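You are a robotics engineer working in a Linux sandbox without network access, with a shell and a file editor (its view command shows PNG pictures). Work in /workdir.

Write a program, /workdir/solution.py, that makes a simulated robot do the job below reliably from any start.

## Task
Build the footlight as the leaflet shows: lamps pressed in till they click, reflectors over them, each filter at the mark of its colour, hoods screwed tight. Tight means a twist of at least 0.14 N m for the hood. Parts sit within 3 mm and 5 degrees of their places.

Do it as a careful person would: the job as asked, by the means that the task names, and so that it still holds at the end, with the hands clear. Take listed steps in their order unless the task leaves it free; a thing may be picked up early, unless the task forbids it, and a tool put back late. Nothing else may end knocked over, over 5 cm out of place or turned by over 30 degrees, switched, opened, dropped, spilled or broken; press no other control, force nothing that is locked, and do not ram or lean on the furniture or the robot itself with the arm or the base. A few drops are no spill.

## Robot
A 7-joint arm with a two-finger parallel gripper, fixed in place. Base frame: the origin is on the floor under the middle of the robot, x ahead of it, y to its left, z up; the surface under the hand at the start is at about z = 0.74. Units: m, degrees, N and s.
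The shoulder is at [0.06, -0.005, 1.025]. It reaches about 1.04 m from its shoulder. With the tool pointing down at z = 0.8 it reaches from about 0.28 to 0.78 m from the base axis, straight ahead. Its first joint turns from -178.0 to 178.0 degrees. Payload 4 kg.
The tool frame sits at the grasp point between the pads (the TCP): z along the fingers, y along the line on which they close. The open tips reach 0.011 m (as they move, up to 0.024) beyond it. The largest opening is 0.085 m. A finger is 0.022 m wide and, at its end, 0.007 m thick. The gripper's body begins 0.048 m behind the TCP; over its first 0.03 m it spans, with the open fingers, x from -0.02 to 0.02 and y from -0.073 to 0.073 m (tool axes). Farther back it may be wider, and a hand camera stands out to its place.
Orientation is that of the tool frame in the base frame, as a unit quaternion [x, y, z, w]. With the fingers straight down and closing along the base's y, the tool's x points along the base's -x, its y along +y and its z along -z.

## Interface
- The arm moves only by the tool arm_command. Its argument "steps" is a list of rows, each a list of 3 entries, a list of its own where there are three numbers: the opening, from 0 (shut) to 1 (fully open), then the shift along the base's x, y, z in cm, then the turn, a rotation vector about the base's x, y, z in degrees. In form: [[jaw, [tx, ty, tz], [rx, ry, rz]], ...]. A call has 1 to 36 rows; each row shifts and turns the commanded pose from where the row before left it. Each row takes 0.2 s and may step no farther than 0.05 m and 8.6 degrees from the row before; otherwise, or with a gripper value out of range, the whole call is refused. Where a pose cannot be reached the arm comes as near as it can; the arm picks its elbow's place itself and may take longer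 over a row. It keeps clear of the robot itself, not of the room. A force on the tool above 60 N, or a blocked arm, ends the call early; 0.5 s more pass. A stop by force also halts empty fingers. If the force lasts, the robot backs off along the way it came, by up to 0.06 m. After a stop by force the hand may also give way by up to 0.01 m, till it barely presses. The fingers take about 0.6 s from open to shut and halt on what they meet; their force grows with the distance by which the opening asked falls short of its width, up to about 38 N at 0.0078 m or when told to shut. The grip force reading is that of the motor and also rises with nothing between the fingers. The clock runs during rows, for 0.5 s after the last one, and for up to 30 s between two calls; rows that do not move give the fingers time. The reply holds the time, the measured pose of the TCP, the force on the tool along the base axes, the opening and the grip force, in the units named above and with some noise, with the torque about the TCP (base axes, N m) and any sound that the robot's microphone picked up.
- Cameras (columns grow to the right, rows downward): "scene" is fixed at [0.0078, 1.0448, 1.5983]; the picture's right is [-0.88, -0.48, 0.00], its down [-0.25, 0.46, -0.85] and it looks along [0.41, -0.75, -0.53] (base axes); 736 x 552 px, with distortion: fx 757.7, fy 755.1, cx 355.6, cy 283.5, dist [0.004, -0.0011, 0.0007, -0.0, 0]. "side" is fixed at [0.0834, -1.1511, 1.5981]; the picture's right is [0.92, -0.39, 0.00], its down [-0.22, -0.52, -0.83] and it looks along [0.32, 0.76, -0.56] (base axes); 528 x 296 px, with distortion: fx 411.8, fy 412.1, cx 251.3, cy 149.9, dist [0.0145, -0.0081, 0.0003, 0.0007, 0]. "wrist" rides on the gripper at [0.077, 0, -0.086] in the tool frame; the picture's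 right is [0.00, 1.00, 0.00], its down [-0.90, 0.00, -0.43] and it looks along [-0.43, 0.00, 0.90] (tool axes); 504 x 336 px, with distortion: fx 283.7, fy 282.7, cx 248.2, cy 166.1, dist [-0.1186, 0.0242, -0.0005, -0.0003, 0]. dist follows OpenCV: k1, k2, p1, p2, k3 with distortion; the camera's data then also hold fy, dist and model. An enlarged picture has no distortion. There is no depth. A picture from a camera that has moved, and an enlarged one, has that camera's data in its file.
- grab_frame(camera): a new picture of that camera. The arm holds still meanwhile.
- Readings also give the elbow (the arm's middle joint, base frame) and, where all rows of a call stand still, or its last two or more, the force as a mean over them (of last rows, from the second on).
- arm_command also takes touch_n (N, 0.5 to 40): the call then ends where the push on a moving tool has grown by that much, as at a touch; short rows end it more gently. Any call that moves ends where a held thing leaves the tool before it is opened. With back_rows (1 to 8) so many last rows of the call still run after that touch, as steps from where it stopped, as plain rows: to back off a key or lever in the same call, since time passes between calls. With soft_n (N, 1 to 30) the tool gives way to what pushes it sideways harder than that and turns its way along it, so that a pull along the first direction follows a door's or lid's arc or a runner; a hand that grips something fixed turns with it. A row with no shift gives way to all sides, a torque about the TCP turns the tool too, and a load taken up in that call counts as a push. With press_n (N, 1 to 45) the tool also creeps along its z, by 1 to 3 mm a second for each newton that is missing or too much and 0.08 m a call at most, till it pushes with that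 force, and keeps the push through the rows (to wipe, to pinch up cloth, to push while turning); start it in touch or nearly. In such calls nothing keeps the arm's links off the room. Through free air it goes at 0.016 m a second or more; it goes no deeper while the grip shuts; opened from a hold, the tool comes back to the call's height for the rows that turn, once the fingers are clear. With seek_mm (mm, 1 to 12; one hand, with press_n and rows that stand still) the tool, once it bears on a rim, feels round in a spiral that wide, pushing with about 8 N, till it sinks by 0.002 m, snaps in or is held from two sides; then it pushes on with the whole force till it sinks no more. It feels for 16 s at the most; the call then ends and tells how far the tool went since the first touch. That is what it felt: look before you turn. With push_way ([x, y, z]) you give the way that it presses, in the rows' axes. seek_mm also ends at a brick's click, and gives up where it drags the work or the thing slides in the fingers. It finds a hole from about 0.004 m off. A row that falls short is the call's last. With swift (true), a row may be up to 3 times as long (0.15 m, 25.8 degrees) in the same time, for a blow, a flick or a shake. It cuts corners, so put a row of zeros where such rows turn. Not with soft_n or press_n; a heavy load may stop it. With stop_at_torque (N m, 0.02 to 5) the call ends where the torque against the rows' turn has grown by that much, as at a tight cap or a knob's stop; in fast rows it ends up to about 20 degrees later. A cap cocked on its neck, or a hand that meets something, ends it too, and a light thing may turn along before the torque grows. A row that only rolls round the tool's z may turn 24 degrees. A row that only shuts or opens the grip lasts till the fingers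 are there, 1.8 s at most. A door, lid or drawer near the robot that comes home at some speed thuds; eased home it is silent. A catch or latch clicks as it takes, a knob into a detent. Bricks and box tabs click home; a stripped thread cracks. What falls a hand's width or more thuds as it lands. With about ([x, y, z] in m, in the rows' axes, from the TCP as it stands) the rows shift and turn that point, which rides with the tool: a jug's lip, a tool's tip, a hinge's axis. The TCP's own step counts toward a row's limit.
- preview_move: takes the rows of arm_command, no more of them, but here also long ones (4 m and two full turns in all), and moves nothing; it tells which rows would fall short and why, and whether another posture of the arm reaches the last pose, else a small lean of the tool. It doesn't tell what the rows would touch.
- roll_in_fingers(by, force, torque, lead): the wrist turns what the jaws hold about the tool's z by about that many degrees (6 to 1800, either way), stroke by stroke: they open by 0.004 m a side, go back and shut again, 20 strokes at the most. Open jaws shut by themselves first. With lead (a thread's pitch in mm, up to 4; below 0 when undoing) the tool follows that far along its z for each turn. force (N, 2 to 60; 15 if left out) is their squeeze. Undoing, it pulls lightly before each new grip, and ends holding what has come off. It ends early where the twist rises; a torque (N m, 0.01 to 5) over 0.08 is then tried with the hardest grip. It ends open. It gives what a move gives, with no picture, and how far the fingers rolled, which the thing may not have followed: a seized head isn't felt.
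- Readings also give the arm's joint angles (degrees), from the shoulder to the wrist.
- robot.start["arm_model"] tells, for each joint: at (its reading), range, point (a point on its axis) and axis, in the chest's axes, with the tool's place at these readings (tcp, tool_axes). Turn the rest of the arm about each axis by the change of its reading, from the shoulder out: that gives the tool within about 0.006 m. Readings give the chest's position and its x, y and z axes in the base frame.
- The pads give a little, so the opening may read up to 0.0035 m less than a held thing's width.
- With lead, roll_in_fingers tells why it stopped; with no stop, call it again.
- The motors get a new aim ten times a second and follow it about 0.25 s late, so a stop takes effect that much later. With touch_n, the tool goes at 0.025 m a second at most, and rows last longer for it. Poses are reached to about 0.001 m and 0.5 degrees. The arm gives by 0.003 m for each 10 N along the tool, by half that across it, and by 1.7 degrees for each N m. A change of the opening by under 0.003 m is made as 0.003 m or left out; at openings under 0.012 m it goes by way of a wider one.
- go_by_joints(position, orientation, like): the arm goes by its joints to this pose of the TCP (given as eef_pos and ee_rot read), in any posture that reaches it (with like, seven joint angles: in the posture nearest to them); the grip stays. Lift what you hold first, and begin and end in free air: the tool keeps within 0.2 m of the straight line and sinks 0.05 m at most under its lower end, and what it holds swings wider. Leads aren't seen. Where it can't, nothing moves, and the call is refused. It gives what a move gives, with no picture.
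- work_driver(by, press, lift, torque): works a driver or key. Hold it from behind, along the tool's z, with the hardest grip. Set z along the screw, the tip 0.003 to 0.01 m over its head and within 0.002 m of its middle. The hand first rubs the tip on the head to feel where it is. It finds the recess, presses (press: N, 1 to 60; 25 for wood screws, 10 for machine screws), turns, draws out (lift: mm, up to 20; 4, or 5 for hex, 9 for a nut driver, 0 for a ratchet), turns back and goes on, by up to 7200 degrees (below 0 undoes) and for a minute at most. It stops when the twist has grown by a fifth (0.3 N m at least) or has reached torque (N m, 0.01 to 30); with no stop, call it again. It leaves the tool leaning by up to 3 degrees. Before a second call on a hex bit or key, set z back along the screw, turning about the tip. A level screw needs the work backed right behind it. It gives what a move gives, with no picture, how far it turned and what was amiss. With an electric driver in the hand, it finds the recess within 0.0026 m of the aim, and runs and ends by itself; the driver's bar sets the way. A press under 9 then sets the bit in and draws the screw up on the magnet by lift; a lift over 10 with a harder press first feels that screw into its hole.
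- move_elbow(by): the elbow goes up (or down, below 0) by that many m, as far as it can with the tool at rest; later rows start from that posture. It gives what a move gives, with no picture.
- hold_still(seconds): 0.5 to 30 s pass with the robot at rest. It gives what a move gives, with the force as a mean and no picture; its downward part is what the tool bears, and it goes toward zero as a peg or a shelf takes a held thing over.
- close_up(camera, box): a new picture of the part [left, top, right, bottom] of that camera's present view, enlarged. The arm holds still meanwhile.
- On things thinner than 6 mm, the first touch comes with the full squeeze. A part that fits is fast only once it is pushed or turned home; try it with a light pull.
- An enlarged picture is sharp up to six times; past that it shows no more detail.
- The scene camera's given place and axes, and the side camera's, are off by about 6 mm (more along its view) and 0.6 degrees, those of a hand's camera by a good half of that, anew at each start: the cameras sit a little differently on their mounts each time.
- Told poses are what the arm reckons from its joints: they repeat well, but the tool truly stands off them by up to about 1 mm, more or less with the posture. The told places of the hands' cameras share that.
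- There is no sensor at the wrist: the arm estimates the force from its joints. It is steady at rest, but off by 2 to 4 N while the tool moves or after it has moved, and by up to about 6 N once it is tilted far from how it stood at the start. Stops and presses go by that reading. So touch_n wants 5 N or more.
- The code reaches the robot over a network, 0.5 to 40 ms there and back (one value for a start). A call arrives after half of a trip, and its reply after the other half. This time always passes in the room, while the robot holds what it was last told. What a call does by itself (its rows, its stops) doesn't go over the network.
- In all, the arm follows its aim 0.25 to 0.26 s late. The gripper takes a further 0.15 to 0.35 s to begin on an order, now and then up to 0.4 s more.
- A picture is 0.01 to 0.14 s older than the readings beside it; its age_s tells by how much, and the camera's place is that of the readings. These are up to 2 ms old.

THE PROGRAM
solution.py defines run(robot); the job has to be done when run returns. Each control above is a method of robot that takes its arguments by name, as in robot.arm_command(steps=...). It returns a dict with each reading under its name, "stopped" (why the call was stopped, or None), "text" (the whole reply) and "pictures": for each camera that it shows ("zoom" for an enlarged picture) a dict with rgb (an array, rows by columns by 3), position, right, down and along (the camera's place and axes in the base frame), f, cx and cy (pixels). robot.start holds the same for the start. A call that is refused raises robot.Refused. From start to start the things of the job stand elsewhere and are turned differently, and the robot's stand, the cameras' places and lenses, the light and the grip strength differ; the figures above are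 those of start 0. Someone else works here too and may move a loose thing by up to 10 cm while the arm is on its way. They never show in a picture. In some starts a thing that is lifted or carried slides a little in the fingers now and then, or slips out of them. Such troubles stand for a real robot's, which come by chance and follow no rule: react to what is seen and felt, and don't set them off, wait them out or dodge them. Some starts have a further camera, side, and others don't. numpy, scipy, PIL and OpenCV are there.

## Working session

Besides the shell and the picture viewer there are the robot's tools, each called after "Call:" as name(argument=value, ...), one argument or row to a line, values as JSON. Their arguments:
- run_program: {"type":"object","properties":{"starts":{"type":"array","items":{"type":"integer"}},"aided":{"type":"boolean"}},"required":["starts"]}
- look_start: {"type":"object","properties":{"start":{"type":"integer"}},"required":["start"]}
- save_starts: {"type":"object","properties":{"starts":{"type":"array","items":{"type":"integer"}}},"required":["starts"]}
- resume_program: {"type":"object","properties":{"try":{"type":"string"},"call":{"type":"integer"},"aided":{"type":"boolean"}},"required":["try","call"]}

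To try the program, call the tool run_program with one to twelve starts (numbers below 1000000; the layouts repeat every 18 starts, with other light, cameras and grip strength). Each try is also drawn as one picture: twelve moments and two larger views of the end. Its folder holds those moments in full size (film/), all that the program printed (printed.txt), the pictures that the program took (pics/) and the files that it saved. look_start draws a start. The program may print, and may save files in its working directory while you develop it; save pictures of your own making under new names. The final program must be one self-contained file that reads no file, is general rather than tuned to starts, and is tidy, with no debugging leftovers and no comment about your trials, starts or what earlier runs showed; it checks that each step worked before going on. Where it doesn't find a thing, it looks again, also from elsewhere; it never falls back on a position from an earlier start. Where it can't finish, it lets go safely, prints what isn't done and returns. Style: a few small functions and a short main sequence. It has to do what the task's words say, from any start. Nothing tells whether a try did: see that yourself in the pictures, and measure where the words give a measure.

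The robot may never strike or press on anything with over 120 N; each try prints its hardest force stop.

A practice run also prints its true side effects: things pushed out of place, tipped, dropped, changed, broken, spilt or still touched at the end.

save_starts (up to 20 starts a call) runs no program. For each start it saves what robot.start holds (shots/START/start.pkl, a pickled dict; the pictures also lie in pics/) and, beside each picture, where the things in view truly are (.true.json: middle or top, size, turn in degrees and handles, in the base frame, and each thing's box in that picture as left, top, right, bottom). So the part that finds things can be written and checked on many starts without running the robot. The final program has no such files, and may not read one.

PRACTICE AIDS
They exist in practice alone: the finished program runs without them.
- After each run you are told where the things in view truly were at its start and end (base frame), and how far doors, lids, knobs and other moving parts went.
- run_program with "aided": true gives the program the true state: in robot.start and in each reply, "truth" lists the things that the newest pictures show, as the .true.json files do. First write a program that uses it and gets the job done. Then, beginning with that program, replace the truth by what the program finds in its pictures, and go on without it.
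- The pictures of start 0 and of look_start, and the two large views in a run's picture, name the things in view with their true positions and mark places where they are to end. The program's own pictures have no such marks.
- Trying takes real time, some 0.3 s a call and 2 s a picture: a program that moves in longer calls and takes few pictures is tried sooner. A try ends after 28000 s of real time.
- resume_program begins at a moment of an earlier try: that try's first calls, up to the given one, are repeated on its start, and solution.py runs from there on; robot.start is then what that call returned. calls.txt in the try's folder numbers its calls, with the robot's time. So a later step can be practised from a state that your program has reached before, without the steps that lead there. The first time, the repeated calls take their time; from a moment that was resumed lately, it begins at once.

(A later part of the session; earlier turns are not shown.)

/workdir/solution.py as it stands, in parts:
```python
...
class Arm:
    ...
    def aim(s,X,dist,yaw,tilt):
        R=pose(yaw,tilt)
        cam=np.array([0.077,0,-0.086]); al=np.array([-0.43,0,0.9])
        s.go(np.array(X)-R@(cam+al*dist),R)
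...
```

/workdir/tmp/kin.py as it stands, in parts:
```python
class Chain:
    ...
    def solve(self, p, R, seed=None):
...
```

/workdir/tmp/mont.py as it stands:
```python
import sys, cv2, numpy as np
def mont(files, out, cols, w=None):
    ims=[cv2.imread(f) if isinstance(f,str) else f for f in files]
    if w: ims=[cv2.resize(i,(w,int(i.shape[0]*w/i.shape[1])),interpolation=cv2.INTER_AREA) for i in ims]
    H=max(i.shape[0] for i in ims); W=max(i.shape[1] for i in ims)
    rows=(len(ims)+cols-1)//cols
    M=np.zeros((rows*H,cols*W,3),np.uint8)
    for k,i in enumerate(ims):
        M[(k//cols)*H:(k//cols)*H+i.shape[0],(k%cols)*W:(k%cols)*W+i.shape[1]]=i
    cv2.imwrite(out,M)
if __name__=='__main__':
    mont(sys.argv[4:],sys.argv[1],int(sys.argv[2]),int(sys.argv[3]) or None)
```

View /workdir/tmp/a.png

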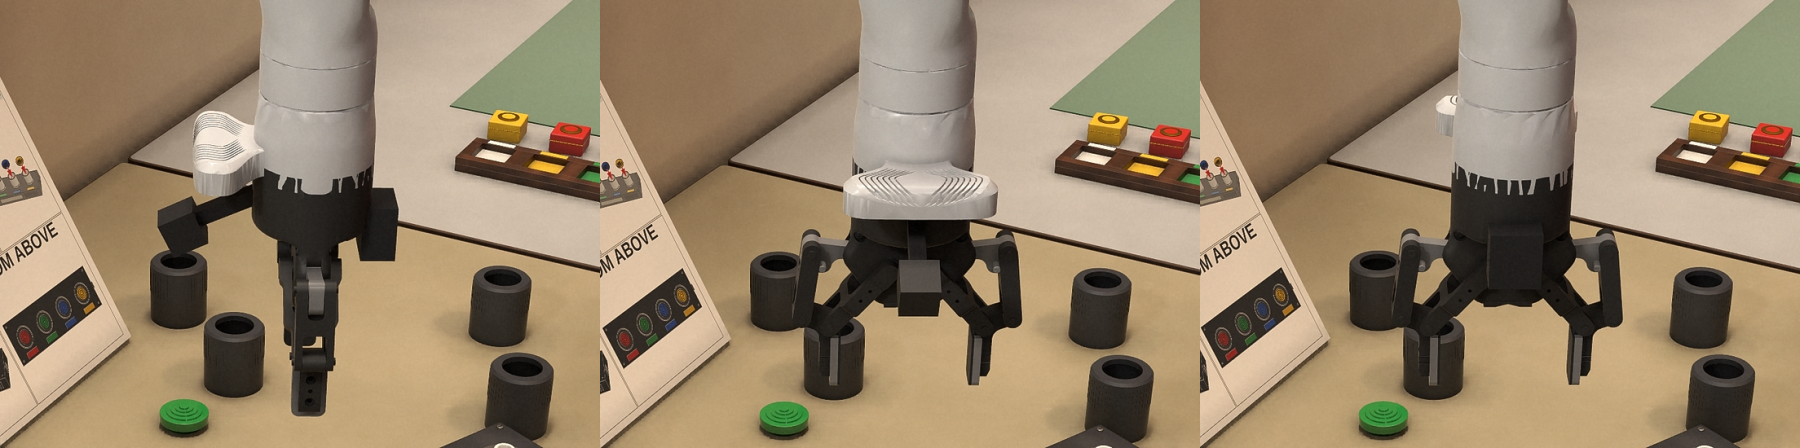

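View /workdir/tmp/b.png

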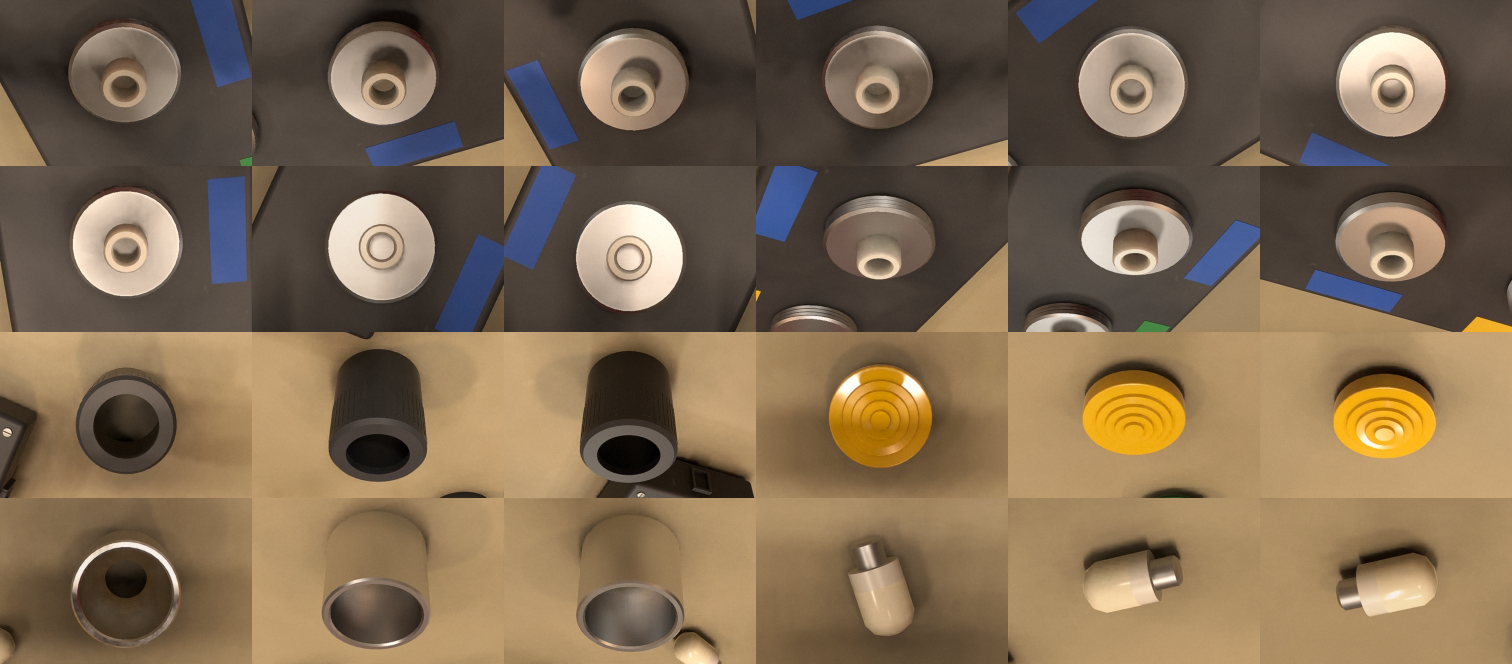

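```bash
cd /workdir; cat > tmp/meas.py <<'EOF'
import pickle,sys,cv2,numpy as np
from scipy.optimize import least_squares, minimize
from scipy.ndimage import map_coordinates, gaussian_filter, maximum_filter
from scipy.spatial.transform import Rotation as Rot
np.set_printoptions(precision=2, suppress=True, linewidth=160)
def cam(l,c):
    A=np.array([l['right'],l['down'],l['along']]).T
    return l['position']+l['R']@c[:3], A@Rot.from_rotvec(c[3:6]).as_matrix()
def proj(l,c,P):
    o,A=cam(l,c); v=(P-o)@A
    return v[...,:2]/v[...,2:]*l['f']+[l['cx'],l['cy']]
def grads(l,s):
    k=('g',s)
    if k not in l:
        g=np.log(l['rgb'].astype(np.float32)+20); g=cv2.GaussianBlur(g,(0,0),s)
        l[k]=np.concatenate([np.gradient(g,axis=1),np.gradient(g,axis=0)],2)*s
    return l[k]
def score(l,c,X,r,s,a=np.linspace(0,2*np.pi,72,endpoint=False)):
    X=np.atleast_2d(X); r=np.reshape(r,(-1,1,1))
    e=np.stack([np.cos(a),np.sin(a),0*a],-1); t=np.stack([-np.sin(a),np.cos(a),0*a],-1)
    P=X[:,None]+r*e; q=proj(l,c,P); d=proj(l,c,P+1e-4*t)-q; d/=np.linalg.norm(d,axis=-1,keepdims=True)
    G=grads(l,s); g=np.stack([map_coordinates(G[...,k],[q[...,1],q[...,0]],order=1) for k in range(6)],-1)
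    m=np.linalg.norm(g[...,:3]*d[...,1:]-g[...,3:]*d[...,:1],axis=-1)
    return np.sqrt(m).mean(1)
def fit(l,c,X,r,rng=0.006):
    X=np.array(X,float)
    for s,R,st in [(2,rng,0.0004),(1,0.0008,0.0001)]:
        g=np.arange(-R,R+1e-9,st); D=np.stack(np.meshgrid(g,g,[0]),-1).reshape(-1,3)
        X=X+D[score(l,c,X+D,r,s).argmax()]
    f=minimize(lambda y:-score(l,c,X+np.r_[y[:2],0]/1000,r+y[2]/1000,1)[0],[0,0,0],method='Nelder-Mead',options=dict(initial_simplex=np.vstack([np.zeros(3),np.eye(3)*.1]),xatol=.005))
    return X+np.r_[f.x[:2],0]/1000,r+f.x[2]/1000
if __name__=='__main__':
  L=pickle.load(open('runs/004_start0/log.pkl','rb'))
  C=[l for l in L if l['tag']=='cal']
  x=np.r_[np.zeros(6),0.431,-0.097,0.786]; r=0.022
  for it in range(3):
    F=[fit(l,x[:6],x[6:9],r,0.008 if it==0 else 0.002) for l in C]
    uv=[proj(l,x[:6],f[0]) for l,f in zip(C,F)]; r=np.median([f[1] for f in F])
    def res(y): return np.r_[np.concatenate([(proj(l,y[:6],y[6:])-u)/l['f']*np.linalg.norm(y[6:]-l['position']) for l,u in zip(C,uv)])/0.0002,y[:3]/0.003,y[3:6]/0.006]
    s=least_squares(res,x,x_scale=1e-3,loss='soft_l1'); x=s.x
    print(x[:3]*1000,np.degrees(x[3:6]),x[6:]*1000,np.array([f[1] for f in F])*1000); print(res(x)[:-6]*.2)
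  pickle.dump(x,open('tmp/cal0.pkl','wb'))
  c=x[:6]
  def rz(V,X,zs,rs,n=14):
    Z,Rr=np.meshgrid(zs,rs,indexing='ij'); P=np.c_[np.tile(X[:2],(Z.size,1)),Z.ravel()]
    S=sum(score(l,c,P,Rr.ravel(),0.8) for l in V).reshape(Z.shape)/len(V)
    k=np.argwhere(S==maximum_filter(S,7)); k=sorted(k,key=lambda i:-S[tuple(i)])[:n]
    print('   (r,z,score):',[(round(float(Rr[tuple(i)])*1000,1),round(float(Z[tuple(i)])*1000,1),round(float(S[tuple(i)]),2)) for i in k])
  rz(C,x[6:8],np.arange(.775,.80,.0002),np.arange(.003,.027,.0001))
  for tag,X,r,zs in [('hood',[0.427,-0.306,0.801],0.018,(.79,.804)),('yellow',[0.665,-0.075,0.754],0.022,(.74,.762)),('refl',[0.685,0.153,0.78],0.0195,(.74,.783))]:
    V=[l for l in L if l['tag']==tag]
    F=[fit(l,c,X,r,0.002) for l in V]; print(tag,[(f[0]*1000,round(f[1]*1000,2)) for f in F])
    rz(V,np.mean([f[0] for f in F],0),np.arange(*zs,.0002),np.arange(.003,.03,.0001))
EOF
python3 tmp/meas.py 2>&1 | sed 's/np.float64//g'
```

```text
[0.05 0.52 1.03] [-0.03 -0.08 -0.  ] [430.54 -98.9  786.46] [21.79 21.78 21.76 21.85 21.81 21.81 21.82 21.74 21.84 21.69 21.91 21.75]
[ 0.19  0.32 -0.27  0.07  0.03 -0.28 -0.04 -0.62 -0.07  0.08  0.27  0.1  -0.15 -0.67 -0.66  0.2  -0.22 -0.11  0.78  0.16  0.12 -0.27  0.12  0.19]
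[0.06 0.53 1.03] [-0.03 -0.08 -0.  ] [430.54 -98.9  786.46] [21.59 21.57 21.55 21.64 21.71 21.7  21.71 21.6  21.7  21.47 21.69 21.56]
[ 0.19  0.32 -0.27  0.06  0.02 -0.27 -0.03 -0.61 -0.07  0.08  0.27  0.1  -0.15 -0.66 -0.67  0.21 -0.22 -0.11  0.79  0.15  0.12 -0.27  0.12  0.19]
[0.06 0.53 1.04] [-0.03 -0.08 -0.  ] [430.54 -98.9  786.46] [21.59 21.57 21.55 21.65 21.7  21.7  21.72 21.6  21.7  21.47 21.69 21.56]
[ 0.19  0.32 -0.27  0.06  0.02 -0.27 -0.03 -0.62 -0.07  0.08  0.27  0.1  -0.15 -0.66 -0.66  0.21 -0.22 -0.11  0.78  0.15  0.12 -0.27  0.13  0.19]
   (r,z,score): [(21.7, 786.4, 0.41), (5.7, 796.4, 0.35), (8.2, 796.2, 0.32), (23.0, 785.2, 0.3), (22.7, 779.0, 0.27), (8.9, 786.4, 0.27), (5.8, 785.4, 0.22), (5.1, 786.2, 0.22), (5.8, 787.4, 0.22), (5.0, 789.4, 0.22), (9.0, 782.6, 0.21), (4.1, 788.6, 0.21), (3.6, 791.6, 0.21), (5.2, 783.2, 0.2)]
hood [(array([ 427.92, -305.63,  801.  ]), (17.7)), (array([ 427.01, -303.66,  801.  ]), (17.46)), (array([ 428.01, -306.5 ,  801.  ]), (17.54))]
   (r,z,score): [(17.7, 799.8, 0.56), (27.6, 797.6, 0.37), (25.4, 799.8, 0.36), (15.6, 797.8, 0.26), (28.1, 791.8, 0.26), (17.5, 795.4, 0.24), (20.9, 803.2, 0.23), (25.0, 794.4, 0.23), (19.0, 793.8, 0.23), (14.1, 802.8, 0.23), (13.7, 803.0, 0.22), (13.3, 803.4, 0.22), (10.1, 792.8, 0.22), (13.2, 795.4, 0.22)]
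yellow [(array([665.94, -73.75, 754.  ]), (21.49)), (array([665.04, -71.69, 754.  ]), (21.31)), (array([666.14, -74.77, 754.  ]), (21.55))]
   (r,z,score): [(21.6, 752.6, 0.38), (4.2, 758.4, 0.32), (12.2, 756.2, 0.32), (8.1, 757.4, 0.31), (16.1, 752.8, 0.3), (16.1, 754.4, 0.29), (22.7, 746.0, 0.29), (8.7, 756.4, 0.29), (4.1, 757.0, 0.29), (20.8, 743.6, 0.28), (3.8, 751.4, 0.27), (5.1, 759.6, 0.27), (7.5, 755.2, 0.27), (3.0, 747.0, 0.26)]
refl [(array([686.19, 152.48, 780.  ]), (19.55)), (array([682.79, 155.46, 780.  ]), (19.69)), (array([683.7 , 153.26, 780.  ]), (20.12))]
   (r,z,score): [(19.2, 777.0, 0.32), (21.4, 778.0, 0.31), (19.0, 778.8, 0.31), (18.1, 777.8, 0.3), (18.9, 775.0, 0.28), (21.3, 781.2, 0.2), (20.8, 780.8, 0.2), (17.3, 780.4, 0.19), (17.0, 781.8, 0.19), (20.9, 771.6, 0.18), (20.5, 768.8, 0.18), (9.2, 740.0, 0.18), (21.3, 769.6, 0.17), (4.8, 761.0, 0.17)]
```

```bash
cd /workdir; cat > tmp/m2.py <<'EOF'
import sys; sys.path.insert(0,'tmp')
from meas import *
L=pickle.load(open('runs/004_start0/log.pkl','rb')); x=pickle.load(open('tmp/cal0.pkl','rb'))
C=[l for l in L if l['tag']=='cal']
F=[fit(l,x[:6],x[6:9],0.0217,0.002) for l in C]
for l,f in zip(C,F): print(f[0]*1000,round(f[1]*1000,2),l['f'],l['cx'],l['cy'],l['q'],(l['R'].T@(l['position']-l['p']))*1000, l['age_s'])
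uv=[proj(l,x[:6],f[0]) for l,f in zip(C,F)]
ang=[f[1]/np.linalg.norm(f[0]-cam(l,x)[0]) for l,f in zip(C,F)]
def run(idx,fs):
    def res(y):
        o=[]
        for i in idx:
            l=dict(C[i]); l['f']=l['f']*(1+y[10]); d=np.linalg.norm(y[6:9]-cam(l,y)[0])
            o.append(np.r_[(proj(l,y[:6],y[6:9])-uv[i])/l['f']*d,(y[9]*(1+y[10])-ang[i]*d)*4])
        return np.r_[np.concatenate(o)/0.0002,y[:3]/0.003,y[3:6]/0.006,y[10]/fs]
    s=least_squares(res,np.r_[x,0.0217,0],x_scale=1e-3); y=s.x
    print(y[:3]*1000,np.degrees(y[3:6]),y[6:]*1000); print(res(y)[:-7].reshape(-1,3).T*.2)
run(range(4),1e-5); run(range(7),1e-5); run(range(12),1e-5); run(range(12),0.03)
EOF
python3 tmp/m2.py
```

```text
[430.42 -99.28 786.46] 21.59 821.6 259.9 132.0 [-15.5, 26.0, -0.8, 114.8, 0.5, 39.2, -120.4] [ 77.78  -0.04 -86.1 ] 0.118
[430.4  -99.14 786.46] 21.57 814.3 256.8 136.7 [-14.9, 26.1, -0.2, 114.6, 0.2, 39.4, -30.5] [ 78.04   0.4  -86.18] 0.112
[430.31 -99.1  786.46] 21.55 821.6 257.0 132.0 [-15.3, 26.1, -0.7, 114.7, 0.5, 39.3, 59.2] [ 77.78   0.6  -86.3 ] 0.126
[431.06 -99.37 786.46] 21.64 814.3 255.4 133.7 [-16.7, 26.0, -2.6, 114.8, 2.0, 39.1, 147.9] [ 77.98   0.52 -86.24] 0.124
[430.56 -98.79 786.46] 21.7 1442.1 257.9 434.0 [-15.2, 13.5, -0.5, 101.7, 0.2, 64.6, 134.6] [ 77.63   0.77 -86.43] 0.112
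[430.64 -98.63 786.46] 21.7 1442.1 257.9 439.3 [-13.8, 13.7, 1.2, 101.5, -0.3, 65.0, 15.1] [ 77.95   0.7  -86.51] 0.109
[430.75 -98.25 786.46] 21.72 1442.1 257.9 434.0 [-14.7, 13.6, 0.2, 101.7, 0.0, 64.8, -105.2] [ 77.4    0.46 -86.4 ] 0.126
[429.88 -99.1  786.46] 21.6 1002.0 256.2 167.9 [15.5, 25.3, 7.7, 116.2, 30.0, 46.8, -121.0] [ 77.75   0.39 -86.16] 0.134
[430.76 -99.   786.46] 21.7 1002.0 256.2 164.3 [-39.2, 33.1, -5.9, 101.3, -19.9, 61.9, 135.7] [ 77.95   0.56 -86.3 ] 0.122
[429.76 -98.66 786.46] 21.47 991.1 256.2 166.1 [16.7, 26.6, 6.0, 115.8, 30.5, 47.2, 55.9] [ 77.52   0.8  -86.31] 0.11
[430.67 -98.48 786.46] 21.69 991.1 259.6 166.1 [-38.7, 34.5, -2.8, 100.1, -20.8, 62.3, -41.4] [ 77.83   0.93 -86.2 ] 0.127
[430.81 -98.77 786.46] 21.56 991.1 256.2 166.1 [-10.5, 40.1, 0.5, 85.1, 3.5, 74.7, 9.1] [ 77.92   0.43 -86.58] 0.115
[-1.04  0.18 -0.15] [-0.02  0.03 -0.  ] [430.54 -99.16 789.91  21.26   0.  ]
[[ 0.01 -0.02  0.24 -0.23]
 [ 0.24  0.01  0.05 -0.3 ]
 [-0.05  0.05  0.13 -0.14]]
[1.37 0.39 0.02] [-0.18 -0.04 -0.04] [430.58 -98.93 786.15  21.81   0.  ]
[[ 0.18 -0.27  0.09  0.01 -0.07  0.27 -0.21]
 [ 0.46  0.16 -0.18 -0.47  0.29  0.23 -0.49]
 [-0.09  0.03  0.22 -0.08 -0.04 -0.02 -0.03]]
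[ 1.27  0.58 -0.41] [-0.16 -0.09  0.05] [430.47 -98.94 786.52  21.81   0.  ]
[[ 0.22 -0.22 -0.01 -0.1  -0.18  0.26 -0.14 -0.61 -0.28  0.72  0.19  0.14]
 [ 0.31  0.15 -0.18 -0.61  0.21  0.3  -0.59  0.19 -0.09  0.24 -0.21  0.3 ]
 [-0.1  -0.01  0.17 -0.1  -0.07 -0.07 -0.06  0.08 -0.32  0.51 -0.16  0.13]]
[ 1.27  0.58 -0.42] [-0.16 -0.09  0.05] [430.47 -98.94 786.52  21.81   0.01]
[[ 0.22 -0.22 -0.01 -0.1  -0.18  0.26 -0.14 -0.61 -0.28  0.72  0.19  0.14]
 [ 0.31  0.15 -0.18 -0.61  0.21  0.3  -0.59  0.19 -0.09  0.24 -0.21  0.3 ]
 [-0.1  -0.01  0.17 -0.1  -0.07 -0.07 -0.06  0.08 -0.32  0.51 -0.16  0.13]]
```

```bash
cd /workdir; cat > tmp/m3.py <<'EOF'
import sys; sys.path.insert(0,'tmp')
from meas import *
from mont import mont
L=pickle.load(open('runs/004_start0/log.pkl','rb')); x=pickle.load(open('tmp/cal0.pkl','rb'))
L3=pickle.load(open('runs/003_start0/log.pkl','rb'))
def rect(l,O,U,V,ur,vr,sc=16,st=5):
    u=np.arange(ur[0],ur[1],1/sc)/1000; v=np.arange(vr[1],vr[0],-1/sc)/1000
    P=O+u[None,:,None]*U+v[:,None,None]*V
    q=proj(l,x[:6],P).astype(np.float32)
    im=cv2.remap(l['rgb'][:,:,::-1].copy(),q[...,0],q[...,1],cv2.INTER_CUBIC)
    for a in range(ur[0],ur[1],st):
        for b in range(vr[0],vr[1],st):
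            cv2.drawMarker(im,(int((a-ur[0])*sc),int((vr[1]-b)*sc)),(0,0,255) if a*b==0 else (255,0,0),cv2.MARKER_CROSS,5)
    return im
y=np.radians(-162); U=np.array([np.cos(y),np.sin(y),0]); V=np.cross([0,0,1],U)
ims=[rect(L3[11],np.array([0.474,0.235,0.748]),U,V,(-20,20),(-15,15))]
for l in L[:2]:
    ims.append(l)
R=L[0]['R']; ims[1]=rect(L[0],L[0]['p'],R[:,0],-R[:,2],(-100,120),(-40,200),2,20)
R=L[2]['R']; ims[2]=rect(L[2],L[2]['p'],R[:,1],-R[:,2],(-100,100),(-40,200),2,20)
mont(ims,'tmp/a.png',3)
y=np.radians(-115); U=np.array([np.cos(y),np.sin(y),0]); V=np.cross([0,0,1],U)
cv2.imwrite('tmp/b.png',rect(L3[0],np.array([0.448,-0.061,0.778]),U,V,(-200,200),(-70,70),3,10))
EOF
python3 tmp/m3.py; python3 tmp/mont.py tmp/c.png 1 0 tmp/a.png tmp/b.png
```

```text
(no output)
```

View /workdir/tmp/c.png

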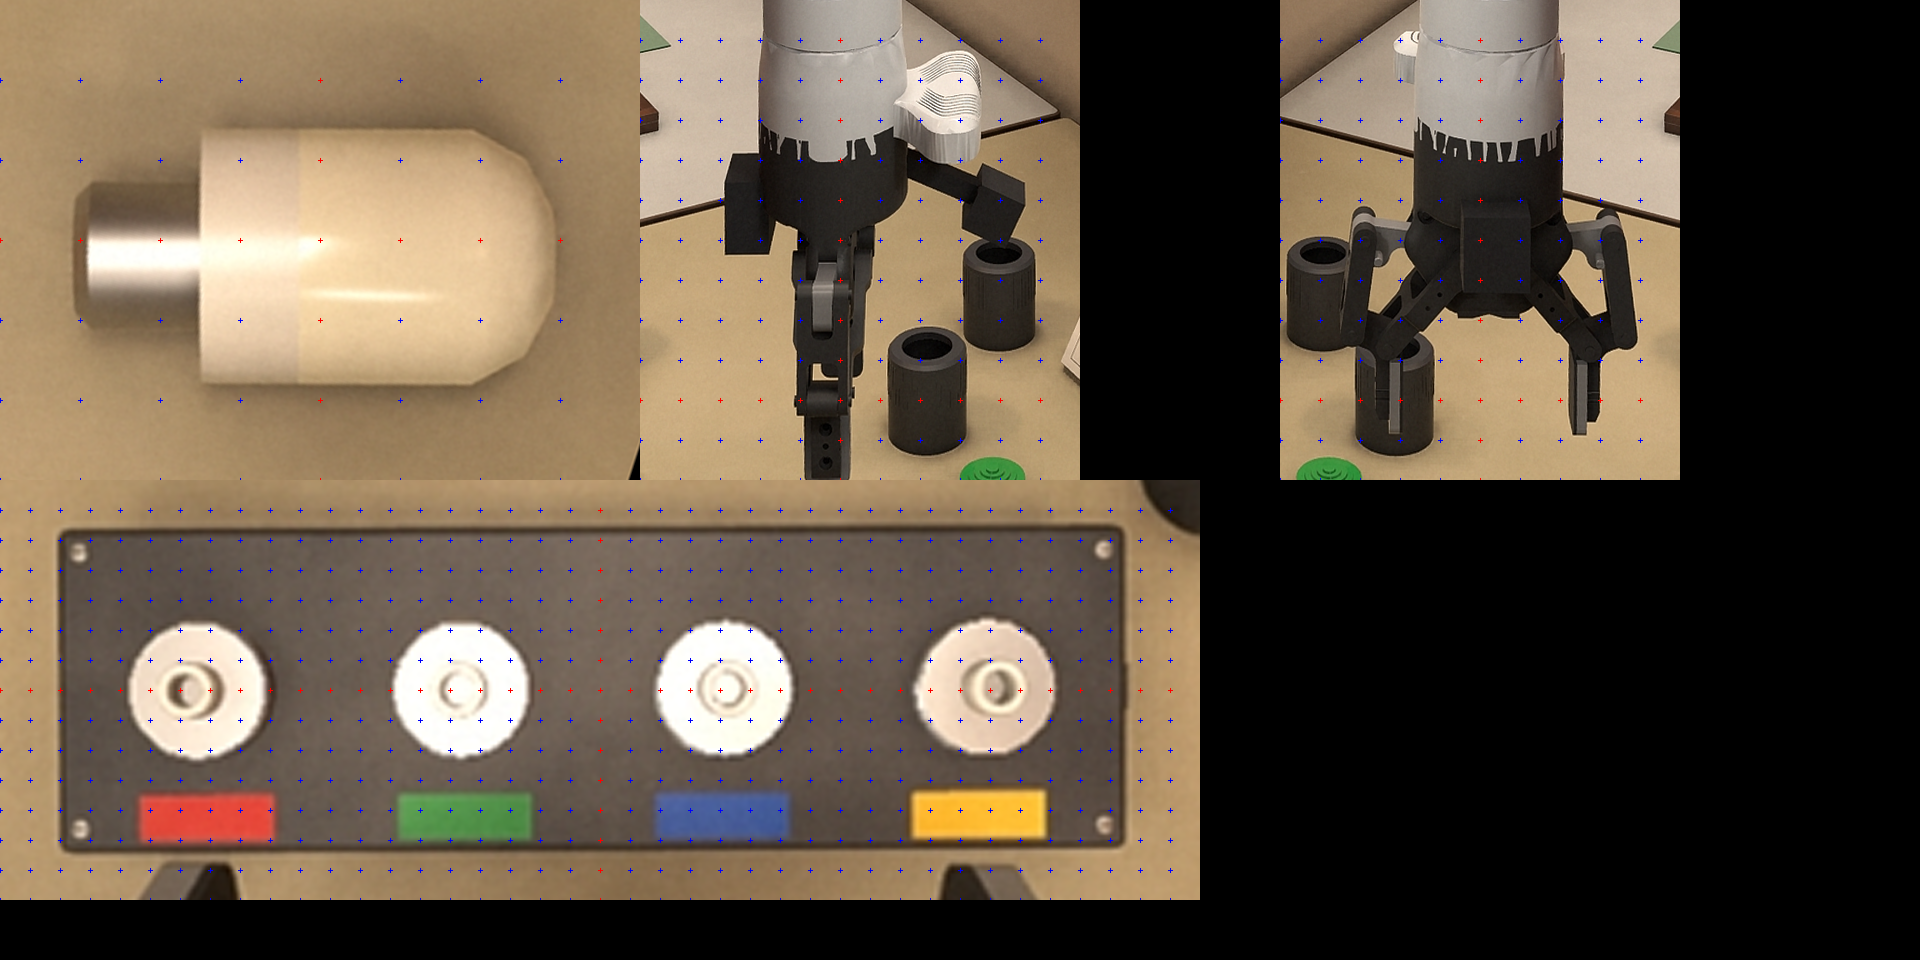

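```bash
cd /workdir
mkdir -p src; cat > src/lib.py <<'EOF'
import cv2
import numpy as np
from scipy.optimize import least_squares, minimize
from scipy.spatial.transform import Rotation as Rot

MM = 0.001
UP = np.array([0.0, 0.0, 1.0])

PROFILE = {
    "lamp": [(3.6, 0), (4.5, 1), (4.5, 8), (8, 8), (8, 25), (6.2, 28), (3, 30)],
    "reflector": [(21.8, 0), (21.8, 38.6), (21.3, 39.2), (19.3, 39.2)],
    "filter": [(18.5, 0), (18.5, 5), (21.7, 5), (21.7, 13), (16.1, 13), (16.1, 14.5), (12.2, 14.5), (12.2, 16), (8.1, 16), (8.1, 17.4), (4.1, 17.4), (4.1, 18.8)],
    "hood": [(27.3, 0), (27.7, 58), (25.5, 60.2), (17.8, 60.2)],
    "socket": [(23, -1.2), (21.8, 0), (8.9, 0), (8.9, 9.2), (8.2, 10), (5.7, 10)],
}


def unit(v):
    return np.asarray(v, float) / np.linalg.norm(v)


def heading(degrees):
    return np.array([np.cos(np.radians(degrees)), np.sin(np.radians(degrees)), 0.0])


def bearing(v):
    return np.degrees(np.arctan2(v[1], v[0]))


def attitude(yaw, tilt=0.0):
    return Rot.from_euler("ZYX", [yaw, -tilt, 180], degrees=True).as_matrix()


class View:
    def __init__(self, picture, mount):
        self.picture, self.rgb = picture, picture["rgb"].astype(np.float32)
        self.f, self.centre = picture["f"], np.array([picture["cx"], picture["cy"]])
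        axes = np.column_stack([picture["right"], picture["down"], picture["along"]])
        self.eye = picture["position"] + axes @ mount[:3]
        self.axes = axes @ Rot.from_rotvec(mount[3:]).as_matrix()
        self.slopes = {}

    def project(self, points):
        v = (points - self.eye) @ self.axes
        return v[..., :2] / np.maximum(v[..., 2:], MM) * self.f + self.centre

    def sample(self, image, pixels):
        return cv2.remap(image, pixels.astype(np.float32), None, cv2.INTER_LINEAR)

    def edges(self, points, tangents, blur):
        if blur not in self.slopes:
            smooth = cv2.GaussianBlur(np.log(self.rgb + 20), (0, 0), blur) * blur
            self.slopes[blur] = np.gradient(smooth, axis=(1, 0))
        at = self.project(points)
        way = self.project(points + 0.1 * MM * tangents) - at
        way /= np.linalg.norm(way, axis=-1, keepdims=True) + 1e-9
        gx, gy = (self.sample(slope, at) for slope in self.slopes[blur])
        across = np.linalg.norm(gx * way[..., 1:] - gy * way[..., :1], axis=-1)
        along = np.linalg.norm(gx * way[..., :1] + gy * way[..., 1:], axis=-1)
        return across, along


def outline(kind, foot, axis, eye, spacing=1.2):
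    profile = np.array(PROFILE[kind], float)
    sight = (eye - foot) / MM
    x = unit(sight - (sight @ axis) * axis + 1e-6)
    frame = np.array([x, np.cross(axis, x), axis])
    sight = frame @ sight
    points, tangents = [], []
    for r, h in profile:
        for a in np.linspace(0, 2 * np.pi, int(2 * np.pi * r / spacing), endpoint=False):
            points.append([r * np.cos(a), r * np.sin(a), h])
            tangents.append([-np.sin(a), np.cos(a), 0])
    for (r0, h0), (r1, h1) in zip(profile, profile[1:]):
        graze = (r0 + (r1 - r0) * (sight[2] - h0) / (h1 - h0)) / sight[0] if h1 > h0 else 1
        for side in (-1, 1) if abs(graze) < 1 else ():
            out = np.array([graze, side * np.sqrt(1 - graze ** 2), 0])
            a, b = r0 * out + h0 * UP, r1 * out + h1 * UP
            for share in np.linspace(0, 1, int(np.linalg.norm(b - a) / spacing) + 2)[1:-1]:
                points.append(a + share * (b - a))
                tangents.append(unit(b - a))
    points, tangents = np.array(points), np.array(tangents)
    ray = sight - points
    ray = points + np.geomspace(0.5, 50, 14)[:, None, None] * ray / np.linalg.norm(ray, axis=1, keepdims=True)
    solid = np.interp(ray[..., 2], profile[:, 1] + np.arange(len(profile)) * 1e-6, profile[:, 0], 0, 0)
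    seen = (np.hypot(ray[..., 0], ray[..., 1]) > solid - 0.1).all(axis=0)
    return foot + points[seen] @ frame * MM, tangents[seen] @ frame


def fit(view, kind, foot, axis, shifts, turns=(), reach=8 * MM):
    points, tangents = outline(kind, foot, axis, view.eye)
    pixel = np.linalg.norm(foot - view.eye) / view.f
    grid = np.arange(-reach, reach + 1e-9, max(1.5 * pixel, reach / 20))
    offsets = np.stack(np.meshgrid(grid, grid), -1).reshape(-1, 2) @ shifts[:2]
    foot = foot + offsets[np.sqrt(view.edges(points[::2] + offsets[:, None], tangents[::2], 2)[0]).mean(1).argmax()]
    for blur in (2, 1):
        points, tangents = outline(kind, foot, axis, view.eye)
        pivot = points.mean(0)
        def moved(x, what):
            turn = Rot.from_rotvec(x[len(shifts):] @ np.reshape(turns, (-1, 3)) * 0.08).as_matrix()
            return (what - pivot) @ turn.T + pivot + x[:len(shifts)] @ shifts * MM, turn
        def cost(x):
            at, turn = moved(x, points)
            return -np.sqrt(view.edges(at[None], tangents @ turn.T, blur)[0]).mean()
        n = len(shifts) + len(turns)
        simplex = np.vstack([np.zeros(n), np.eye(n) * 0.3 * blur])
        x = minimize(cost, np.zeros(n), method="Nelder-Mead", options=dict(initial_simplex=simplex, xatol=0.02)).x
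        foot, turn = moved(x, foot)
        axis = turn @ axis
    points, tangents = outline(kind, foot, axis, view.eye)
    across, along = view.edges(points[None], tangents, 1)
    return foot, axis, float(np.mean((across ** 2 - along ** 2) / (across ** 2 + along ** 2 + 0.02 ** 2)))

EOF
cat tmp/kin.py >> src/lib.py; cat > src/exp.py <<'EOF'

import pickle, time
np.set_printoptions(precision=4, suppress=True, linewidth=160)
class Arm:
    def __init__(s, robot):
        s.r=robot; s.last=robot.start; s.jaw=min(1,robot.start['finger_gap']/0.085); s.log=[]
        s.chain=Chain(robot.start) if 'arm_model' in robot.start else None
        s.aim=(s.p,s.R); s.mount=np.r_[0.5*MM,0.9*MM,-0.9*MM,0,0,0]*0
    @property
    def p(s): return np.array(s.last['eef_pos'],float)
    @property
    def R(s): return Rot.from_quat(s.last['ee_rot']).as_matrix()
    def note(s,what,l):
        s.last=l
        print(what,'t',l['t'],'p',l['eef_pos'],'F',l['force'],'M',l['moment'],'gap',l['finger_gap'],l['grasp_force'],'| stop',l['stopped'],{k:v for k,v in l.items() if k not in ('t','eef_pos','ee_rot','force','moment','finger_gap','grasp_force','stopped','text','pictures','truth','joint angles','elbow','chest position','chest axes') and not k.startswith('joints allow')})
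        return l
    def cmd(s, rows, **k):
        s.note('cmd %d %s'%(len(rows),k),s.r.arm_command(steps=rows, **k))
        if s.last['stopped'] or 'press_n' in k: s.aim=(s.p,s.R)
        return s.last
    def go(s,p,R=None,jaw=None,step=0.03,**k):
        if jaw is not None: s.jaw=jaw
        R=s.aim[1] if R is None else R
        d=np.array(p)-s.aim[0]
        rv=Rot.from_matrix(R@s.aim[1].T).as_rotvec(degrees=True)
        n=int(max(1,np.ceil(np.linalg.norm(d)/step),np.ceil(np.linalg.norm(rv)/8)))
        rows=[[s.jaw,(d*100/n).tolist(),(rv/n).tolist()]]*n
        s.aim=(np.array(p),R)
        while rows:
            s.cmd(rows[:36],**k); rows=rows[36:]
        return s.last
    def grip(s,gap):
        s.jaw=gap/0.085; return s.cmd([[s.jaw,[0,0,0],[0,0,0]]])
    def jump(s,p,R):
        q=s.chain.solve(np.array(p,float),R)
        s.note('jump %s'%np.degrees(q).round(),s.r.go_by_joints(position=list(map(float,p)),orientation=Rot.from_matrix(R).as_quat().tolist(),like=np.degrees(q).tolist()))
        s.aim=(np.array(p,float),R)
    def look(s,X,half,tag=''):
        v=s.R.T@(np.array(X)-s.p)-[0.077,0,-0.086]
        z=v@[-0.43,0,0.9]; x=v[1]/z; y=v@[-0.9,0,-0.43]/z
        k=1-0.1*(x*x+y*y); u=248+283*x*k; w=166+283*y*k; h=283*half/z
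        box=[max(0,u-1.5*h),max(0,w-h),min(504,u+1.5*h),min(336,w+h)]
        pic=dict(s.r.close_up(camera='wrist',box=[int(b) for b in box])['pictures']['zoom'])
        pic.update(p=s.p,R=s.R,tag=tag,X=X); s.log.append(pic); s.save()
        return View(pic,s.mount)
    def scene(s,X,half,cam='scene'):
        c=s.cams[cam]; v=np.array(X)-c['position']; z=v@c['along']; u=c['cx']+c['f']*(v@c['right'])/z; w=c['cy']+c['f']*(v@c['down'])/z; h=c['f']*half/z
        pic=dict(s.r.close_up(camera=cam,box=[int(b) for b in (u-1.3*h,w-h,u+1.3*h,w+h)])['pictures']['zoom']); pic.update(tag='scene'); s.log.append(pic); s.save()
    def fit(s,view,kind,*a,**k):
        f=fit(view,kind,*a,**k); view.picture.setdefault('fits',[]).append((kind,)+f); print('   fit',kind,f[0]*1000,f[1],round(f[2],2)); s.save(); return f
    def save(s): pickle.dump(s.log,open('log.pkl','wb'))
XY=np.eye(3)[:2]
def in_hand(a,kind,foot,axis,half,tag='held'):
    """foot, axis in tool frame"""
    F=a.p+a.R@foot; A=a.R@axis; mid=F+A*PROFILE[kind][-1][1]*MM/2
    v=a.look(mid,half,tag); ray=unit(mid-v.eye); y=a.R[:,1]
    f=a.fit(v,kind,F,A,np.array([y,np.cross(y,ray),ray*2]),[y],reach=4*MM)
    out=a.R.T@(f[0]-a.p),a.R.T@f[1]; print('   in hand',(out[0]-foot)*1000,np.degrees(np.cross(axis,out[1])[1])); return out
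EOF
cat > tmp/show.py <<'EOF'
import sys,pickle; sys.path.insert(0,'/workdir/tmp'); sys.path.insert(0,'/workdir/src')
from lib import *
from mont import mont
L=pickle.load(open(sys.argv[1]+'/log.pkl','rb')); ims=[]
for l in L:
    im=l['rgb'][:,:,::-1].copy(); v=View(l,np.zeros(6))
    for kind,foot,axis,sc in l.get('fits',[]):
        for q in v.project(outline(kind,foot,axis,v.eye)[0]): cv2.circle(im,tuple(np.round(q).astype(int).tolist()),1,(0,0,255),-1)
    cv2.putText(im,l['tag'],(4,16),0,.6,(0,255,255),2); ims.append(cv2.resize(im,(504,332)))
if len(sys.argv)>3: ims=eval('ims[%s]'%sys.argv[3])
mont(ims,'/workdir/tmp/a.png',int(sys.argv[2]),400)
EOF
cat > src/e1.py <<'EOF'
def run(robot):
    a=Arm(robot); a.cams=robot.start['pictures']
    S=np.array([0.431,-0.098,0.7865])
    ax=heading(-162); C=np.array([0.474,0.235,0.748])
    a.jump(C+[0,0,0.10],attitude(18,15)); a.grip(0.036)
    v=a.look(C,0.025,'lamp'); foot,ax,_=a.fit(v,'lamp',C-ax*15*MM,ax,XY,[UP])
    R=attitude(bearing(-ax),45)
    corner=foot+ax*19*MM; corner[2]=0.7415
    P=corner-R@np.array([-11,0,24])*MM
    a.go(P+[0,0,0.04],R); a.go(P,step=0.01,touch_n=8); a.look(C,0.03,'open'); a.grip(0); a.go(P+[0,0,0.05],step=0.01)
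    g=(R.T@(foot-P),R.T@ax); g=in_hand(a,'lamp',*g,0.022)
    a.go(P+[0,0,0.17])
    for yaw in (-25,-55,-85,5,35):
        R=attitude(yaw,-45); T=S+[0,0,0.01]-R@g[0]
        if all(a.chain.solve(T+[0,0,h],R) is not None for h in (0,0.1)): break
    a.jump(T+[0,0,0.1],R)
    a.go(T+[0,0,0.012],R)
    g=in_hand(a,'lamp',*g,0.022)
    v=a.look(S,0.03,'socket'); S=a.fit(v,'socket',S,UP,XY)[0]
    T=S+[0,0,0.01]-R@g[0]
    a.go(T+[0,0,0.003]); a.look(S+[0,0,0.015],0.022,'over'); print('err',(a.p-a.aim[0])*1000)
    a.go(T-[0,0,0.012],step=0.002,touch_n=6); print('depth',(T-a.p)*1000); a.look(S+[0,0,0.015],0.022,'touch')
    for n in (10,20,30,45):
        a.cmd([[0,[0,0,0],[0,0,0]]]*6,press_n=n,push_way=[0,0,-1]); print('depth',(T-a.p)*1000); a.look(S+[0,0,0.015],0.022,'press %d'%n)
        if 'click' in a.last['text']: break
    a.go(a.p+[0,0,0.001]); a.grip(0.036); a.go(a.p+[0,0,0.05]); a.look(S+[0,0,0.015],0.025,'left'); a.scene(S,0.08)
EOF
cat src/lib.py src/exp.py src/e1.py > solution.py
```

```text
(no output)
```

Call:
run_program(
  starts=[0],
)

```text
start 0: the program ran to its end; ended at 37 s after 31 calls; force stops 0; side effects: none; picture: runs/005_start0/film.png
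truly, at the start (base frame, m): footlight housing middle [0.448, -0.061, 0.768], turned -115.0 degrees; reflector middle [0.657, 0.344, 0.76], turned 107.0 degrees; red filter middle [0.652, 0.042, 0.75], turned 114.0 degrees; reflector middle [0.685, 0.153, 0.76], turned -77.0 degrees; green filter middle [0.686, -0.161, 0.75], turned -70.0 degrees; reflector middle [0.768, 0.395, 0.76], turned 27.0 degrees; blue filter middle [0.736, 0.04, 0.75], turned -80.0 degrees; reflector middle [0.733, 0.266, 0.76], turned 59.0 degrees; yellow filter middle [0.665, -0.075, 0.75], turned -41.0 degrees; lamp middle [0.42, 0.265, 0.748], turned 90.0 degrees; hood middle [0.427, -0.306, 0.77], turned -136.0 degrees; lamp middle [0.423, 0.19, 0.748], turned 107.0 degrees; hood middle [0.504, -0.46, 0.77], turned 55.0 degrees; lamp middle [0.474, 0.235, 0.748], turned -162.0 degrees; hood middle [0.683, -0.249, 0.77], turned -129.0 degrees; lamp middle [0.649, 0.218, 0.748], turned -48.0 degrees
truly, at the end (base frame, m): footlight housing middle [0.448, -0.061, 0.768], turned -115.0 degrees; reflector middle [0.657, 0.344, 0.76], turned 107.0 degrees; red filter middle [0.652, 0.042, 0.75], turned 114.0 degrees; reflector middle [0.685, 0.153, 0.76], turned -77.0 degrees; green filter middle [0.686, -0.161, 0.75], turned -70.0 degrees; reflector middle [0.768, 0.395, 0.76], turned 27.0 degrees; blue filter middle [0.736, 0.04, 0.75], turned -80.0 degrees; reflector middle [0.733, 0.266, 0.76], turned 59.0 degrees; yellow filter middle [0.665, -0.075, 0.75], turned -41.0 degrees; lamp middle [0.42, 0.265, 0.748], turned 90.0 degrees; hood middle [0.427, -0.306, 0.77], turned -136.0 degrees; lamp middle [0.423, 0.19, 0.748], turned 107.0 degrees; hood middle [0.504, -0.46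, 0.77], turned 55.0 degrees; lamp middle [0.448, 0.33, 0.748], turned -64.0 degrees; hood middle [0.683, -0.249, 0.77], turned -129.0 degrees; lamp middle [0.649, 0.218, 0.748], turned -48.0 degrees
 239.3757 795.8657] [-0.9543 -0.2969 -0.0334] 0.16
   in hand [-3.9426  0.076  -0.8818] 1.7346964913797929
cmd 4 {} t 16.5 p [0.4607, 0.2319, 0.9363] F [1.7, -1.2, 0.6] M [0.05, 0.37, 0.14] gap 0.0 30.6 | stop None {}
jump [-19.  53.  -1.  62.  -4. 109.  -6.] t 23.4 p [0.4492, -0.1068, 0.9216] F [0.1, 0.6, 1.5] M [-0.31, -0.21, 0.14] gap 0.0 30.8 | stop None {}
cmd 3 {} t 24.5 p [0.4494, -0.1067, 0.8336] F [1.2, 0.5, 0.5] M [-0.1, -0.01, 0.21] gap 0.0 30.7 | stop None {}
   fit lamp [432.3202 -99.0359 808.647 ] [-0.0428  0.0184  0.9989] 0.23
   in hand [ 1.2947  0.289  -1.074 ] 0.8862325161945381
   fit socket [429.2573 -98.3387 786.5   ] [0. 0. 1.] 0.8
cmd 1 {} t 25.4 p [0.4461, -0.1057, 0.825] F [1.0, 0.3, 0.8] M [-0.14, -0.1, 0.1] gap 0.0 30.5 | stop None {}
err [-0.2941  0.227   0.5629]
cmd 8 {'touch_n': 6} t 27.1 p [0.4475, -0.1069, 0.819] F [2.2, -1.6, 1.7] M [-0.21, -0.01, 0.03] gap 0.0 30.6 | stop stopped in row 6: the force on the tool changed by as much as was asked; the commanded pose now lies on the row's line, as far along as the tool got {'stopped in row 6': "the force on the tool changed by as much as was asked; the commanded pose now lies on the row's line, as far along as the tool got"}
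depth [-1.1059  0.973   2.4371]
cmd 6 {'press_n': 10, 'push_way': [0, 0, -1]} t 28.8 p [0.4482, -0.1076, 0.818] F [4.0, -2.5, 9.5] M [-0.22, -0.01, 0.09] gap 0.0 28.1 | stop None {'mean force': [3.6, -2.3, 8.23]}
depth [-1.8059  1.673   3.4371]
cmd 6 {'press_n': 20, 'push_way': [0, 0, -1]} t 30.5 p [0.4511, -0.1088, 0.8149] F [8.0, -4.9, 20.7] M [-0.29, -0.03, 0.08] gap 0.0 28.1 | stop None {'mean force': [6.46, -4.61, 17.07]}
depth [-4.7059  2.873   6.5371]
cmd 6 {'press_n': 30, 'push_way': [0, 0, -1]} t 32.3 p [0.4533, -0.1101, 0.8124] F [11.5, -6.7, 28.6] M [-0.12, 0.19, 0.06] gap 0.0 27.7 | stop None {'mean force': [10.6, -6.26, 26.66]}
depth [-6.9059  4.173   9.0371]
cmd 6 {'press_n': 45, 'push_way': [0, 0, -1]} t 34.0 p [0.4544, -0.1106, 0.8111] F [10.6, -7.3, 44.4] M [-0.17, 0.31, 0.07] gap 0.0 28.2 | stop None {'mean force': [10.75, -7.36, 41.94]}
depth [-8.0059  4.673  10.3371]
cmd 1 {} t 34.7 p [0.4544, -0.1105, 0.8112] F [9.3, -6.6, 42.3] M [-0.24, 0.16, 0.02] gap 0.0 27.8 | stop None {}
cmd 1 {} t 36.3 p [0.4544, -0.1104, 0.8113] F [-0.4, 1.0, -0.1] M [-0.27, -0.03, 0.0] gap 0.0361 0.2 | stop None {'mean force': [-0.24, 1.23, 0.28]}
cmd 2 {} t 37.2 p [0.4459, -0.105, 0.8392] F [1.3, 0.0, 0.5] M [-0.26, 0.03, -0.01] gap 0.0361 0.0 | stop None {}
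```

```bash
cd /workdir; head -12 runs/005_start0/printed.txt | cut -c1-200; python3 tmp/show.py runs/005_start0 4
```

```text
jump [ 34.  29.   2. 113.   6.  24. -18.] t 6.9 p [0.474, 0.235, 0.848] F [1.1, -1.9, 1.0] M [0.23, 0.09, 0.15] gap 0.0851 0.0 | stop None {}
cmd 1 {} t 8.2 p [0.4738, 0.2349, 0.8478] F [1.0, -2.1, 1.1] M [0.25, 0.08, 0.15] gap 0.0356 0.1 | stop None {'mean force': [1.09, -2.04, 1.0]}
   fit lamp [488.1578 240.6625 748.    ] [-0.9553 -0.2955  0.    ] 0.62
cmd 4 {} t 10.1 p [0.4614, 0.2326, 0.8066] F [0.5, -1.6, 1.0] M [0.2, 0.45, 0.1] gap 0.0356 0.0 | stop None {}
cmd 5 {'touch_n': 8} t 12.2 p [0.4612, 0.232, 0.7663] F [1.1, -3.2, 1.0] M [0.36, 0.3, 0.36] gap 0.0356 0.0 | stop None {}
cmd 1 {} t 13.3 p [0.4612, 0.2319, 0.7663] F [1.2, -3.2, 0.9] M [0.37, 0.29, 0.36] gap 0.0 30.6 | stop None {'mean force': [1.1, -3.24, 0.88]}
cmd 6 {} t 15.0 p [0.4609, 0.2321, 0.8162] F [1.0, -2.9, 0.5] M [0.47, 0.31, 0.33] gap 0.0 30.5 | stop None {}
   fit lamp [484.6567 239.3757 795.8657] [-0.9543 -0.2969 -0.0334] 0.16
   in hand [-3.9426  0.076  -0.8818] 1.7346964913797929
cmd 4 {} t 16.5 p [0.4607, 0.2319, 0.9363] F [1.7, -1.2, 0.6] M [0.05, 0.37, 0.14] gap 0.0 30.6 | stop None {}
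jump [-19.  53.  -1.  62.  -4. 109.  -6.] t 23.4 p [0.4492, -0.1068, 0.9216] F [0.1, 0.6, 1.5] M [-0.31, -0.21, 0.14] gap 0.0 30.8 | stop None {}
cmd 3 {} t 24.5 p [0.4494, -0.1067, 0.8336] F [1.2, 0.5, 0.5] M [-0.1, -0.01, 0.21] gap 0.0 30.7 | stop None {}
```

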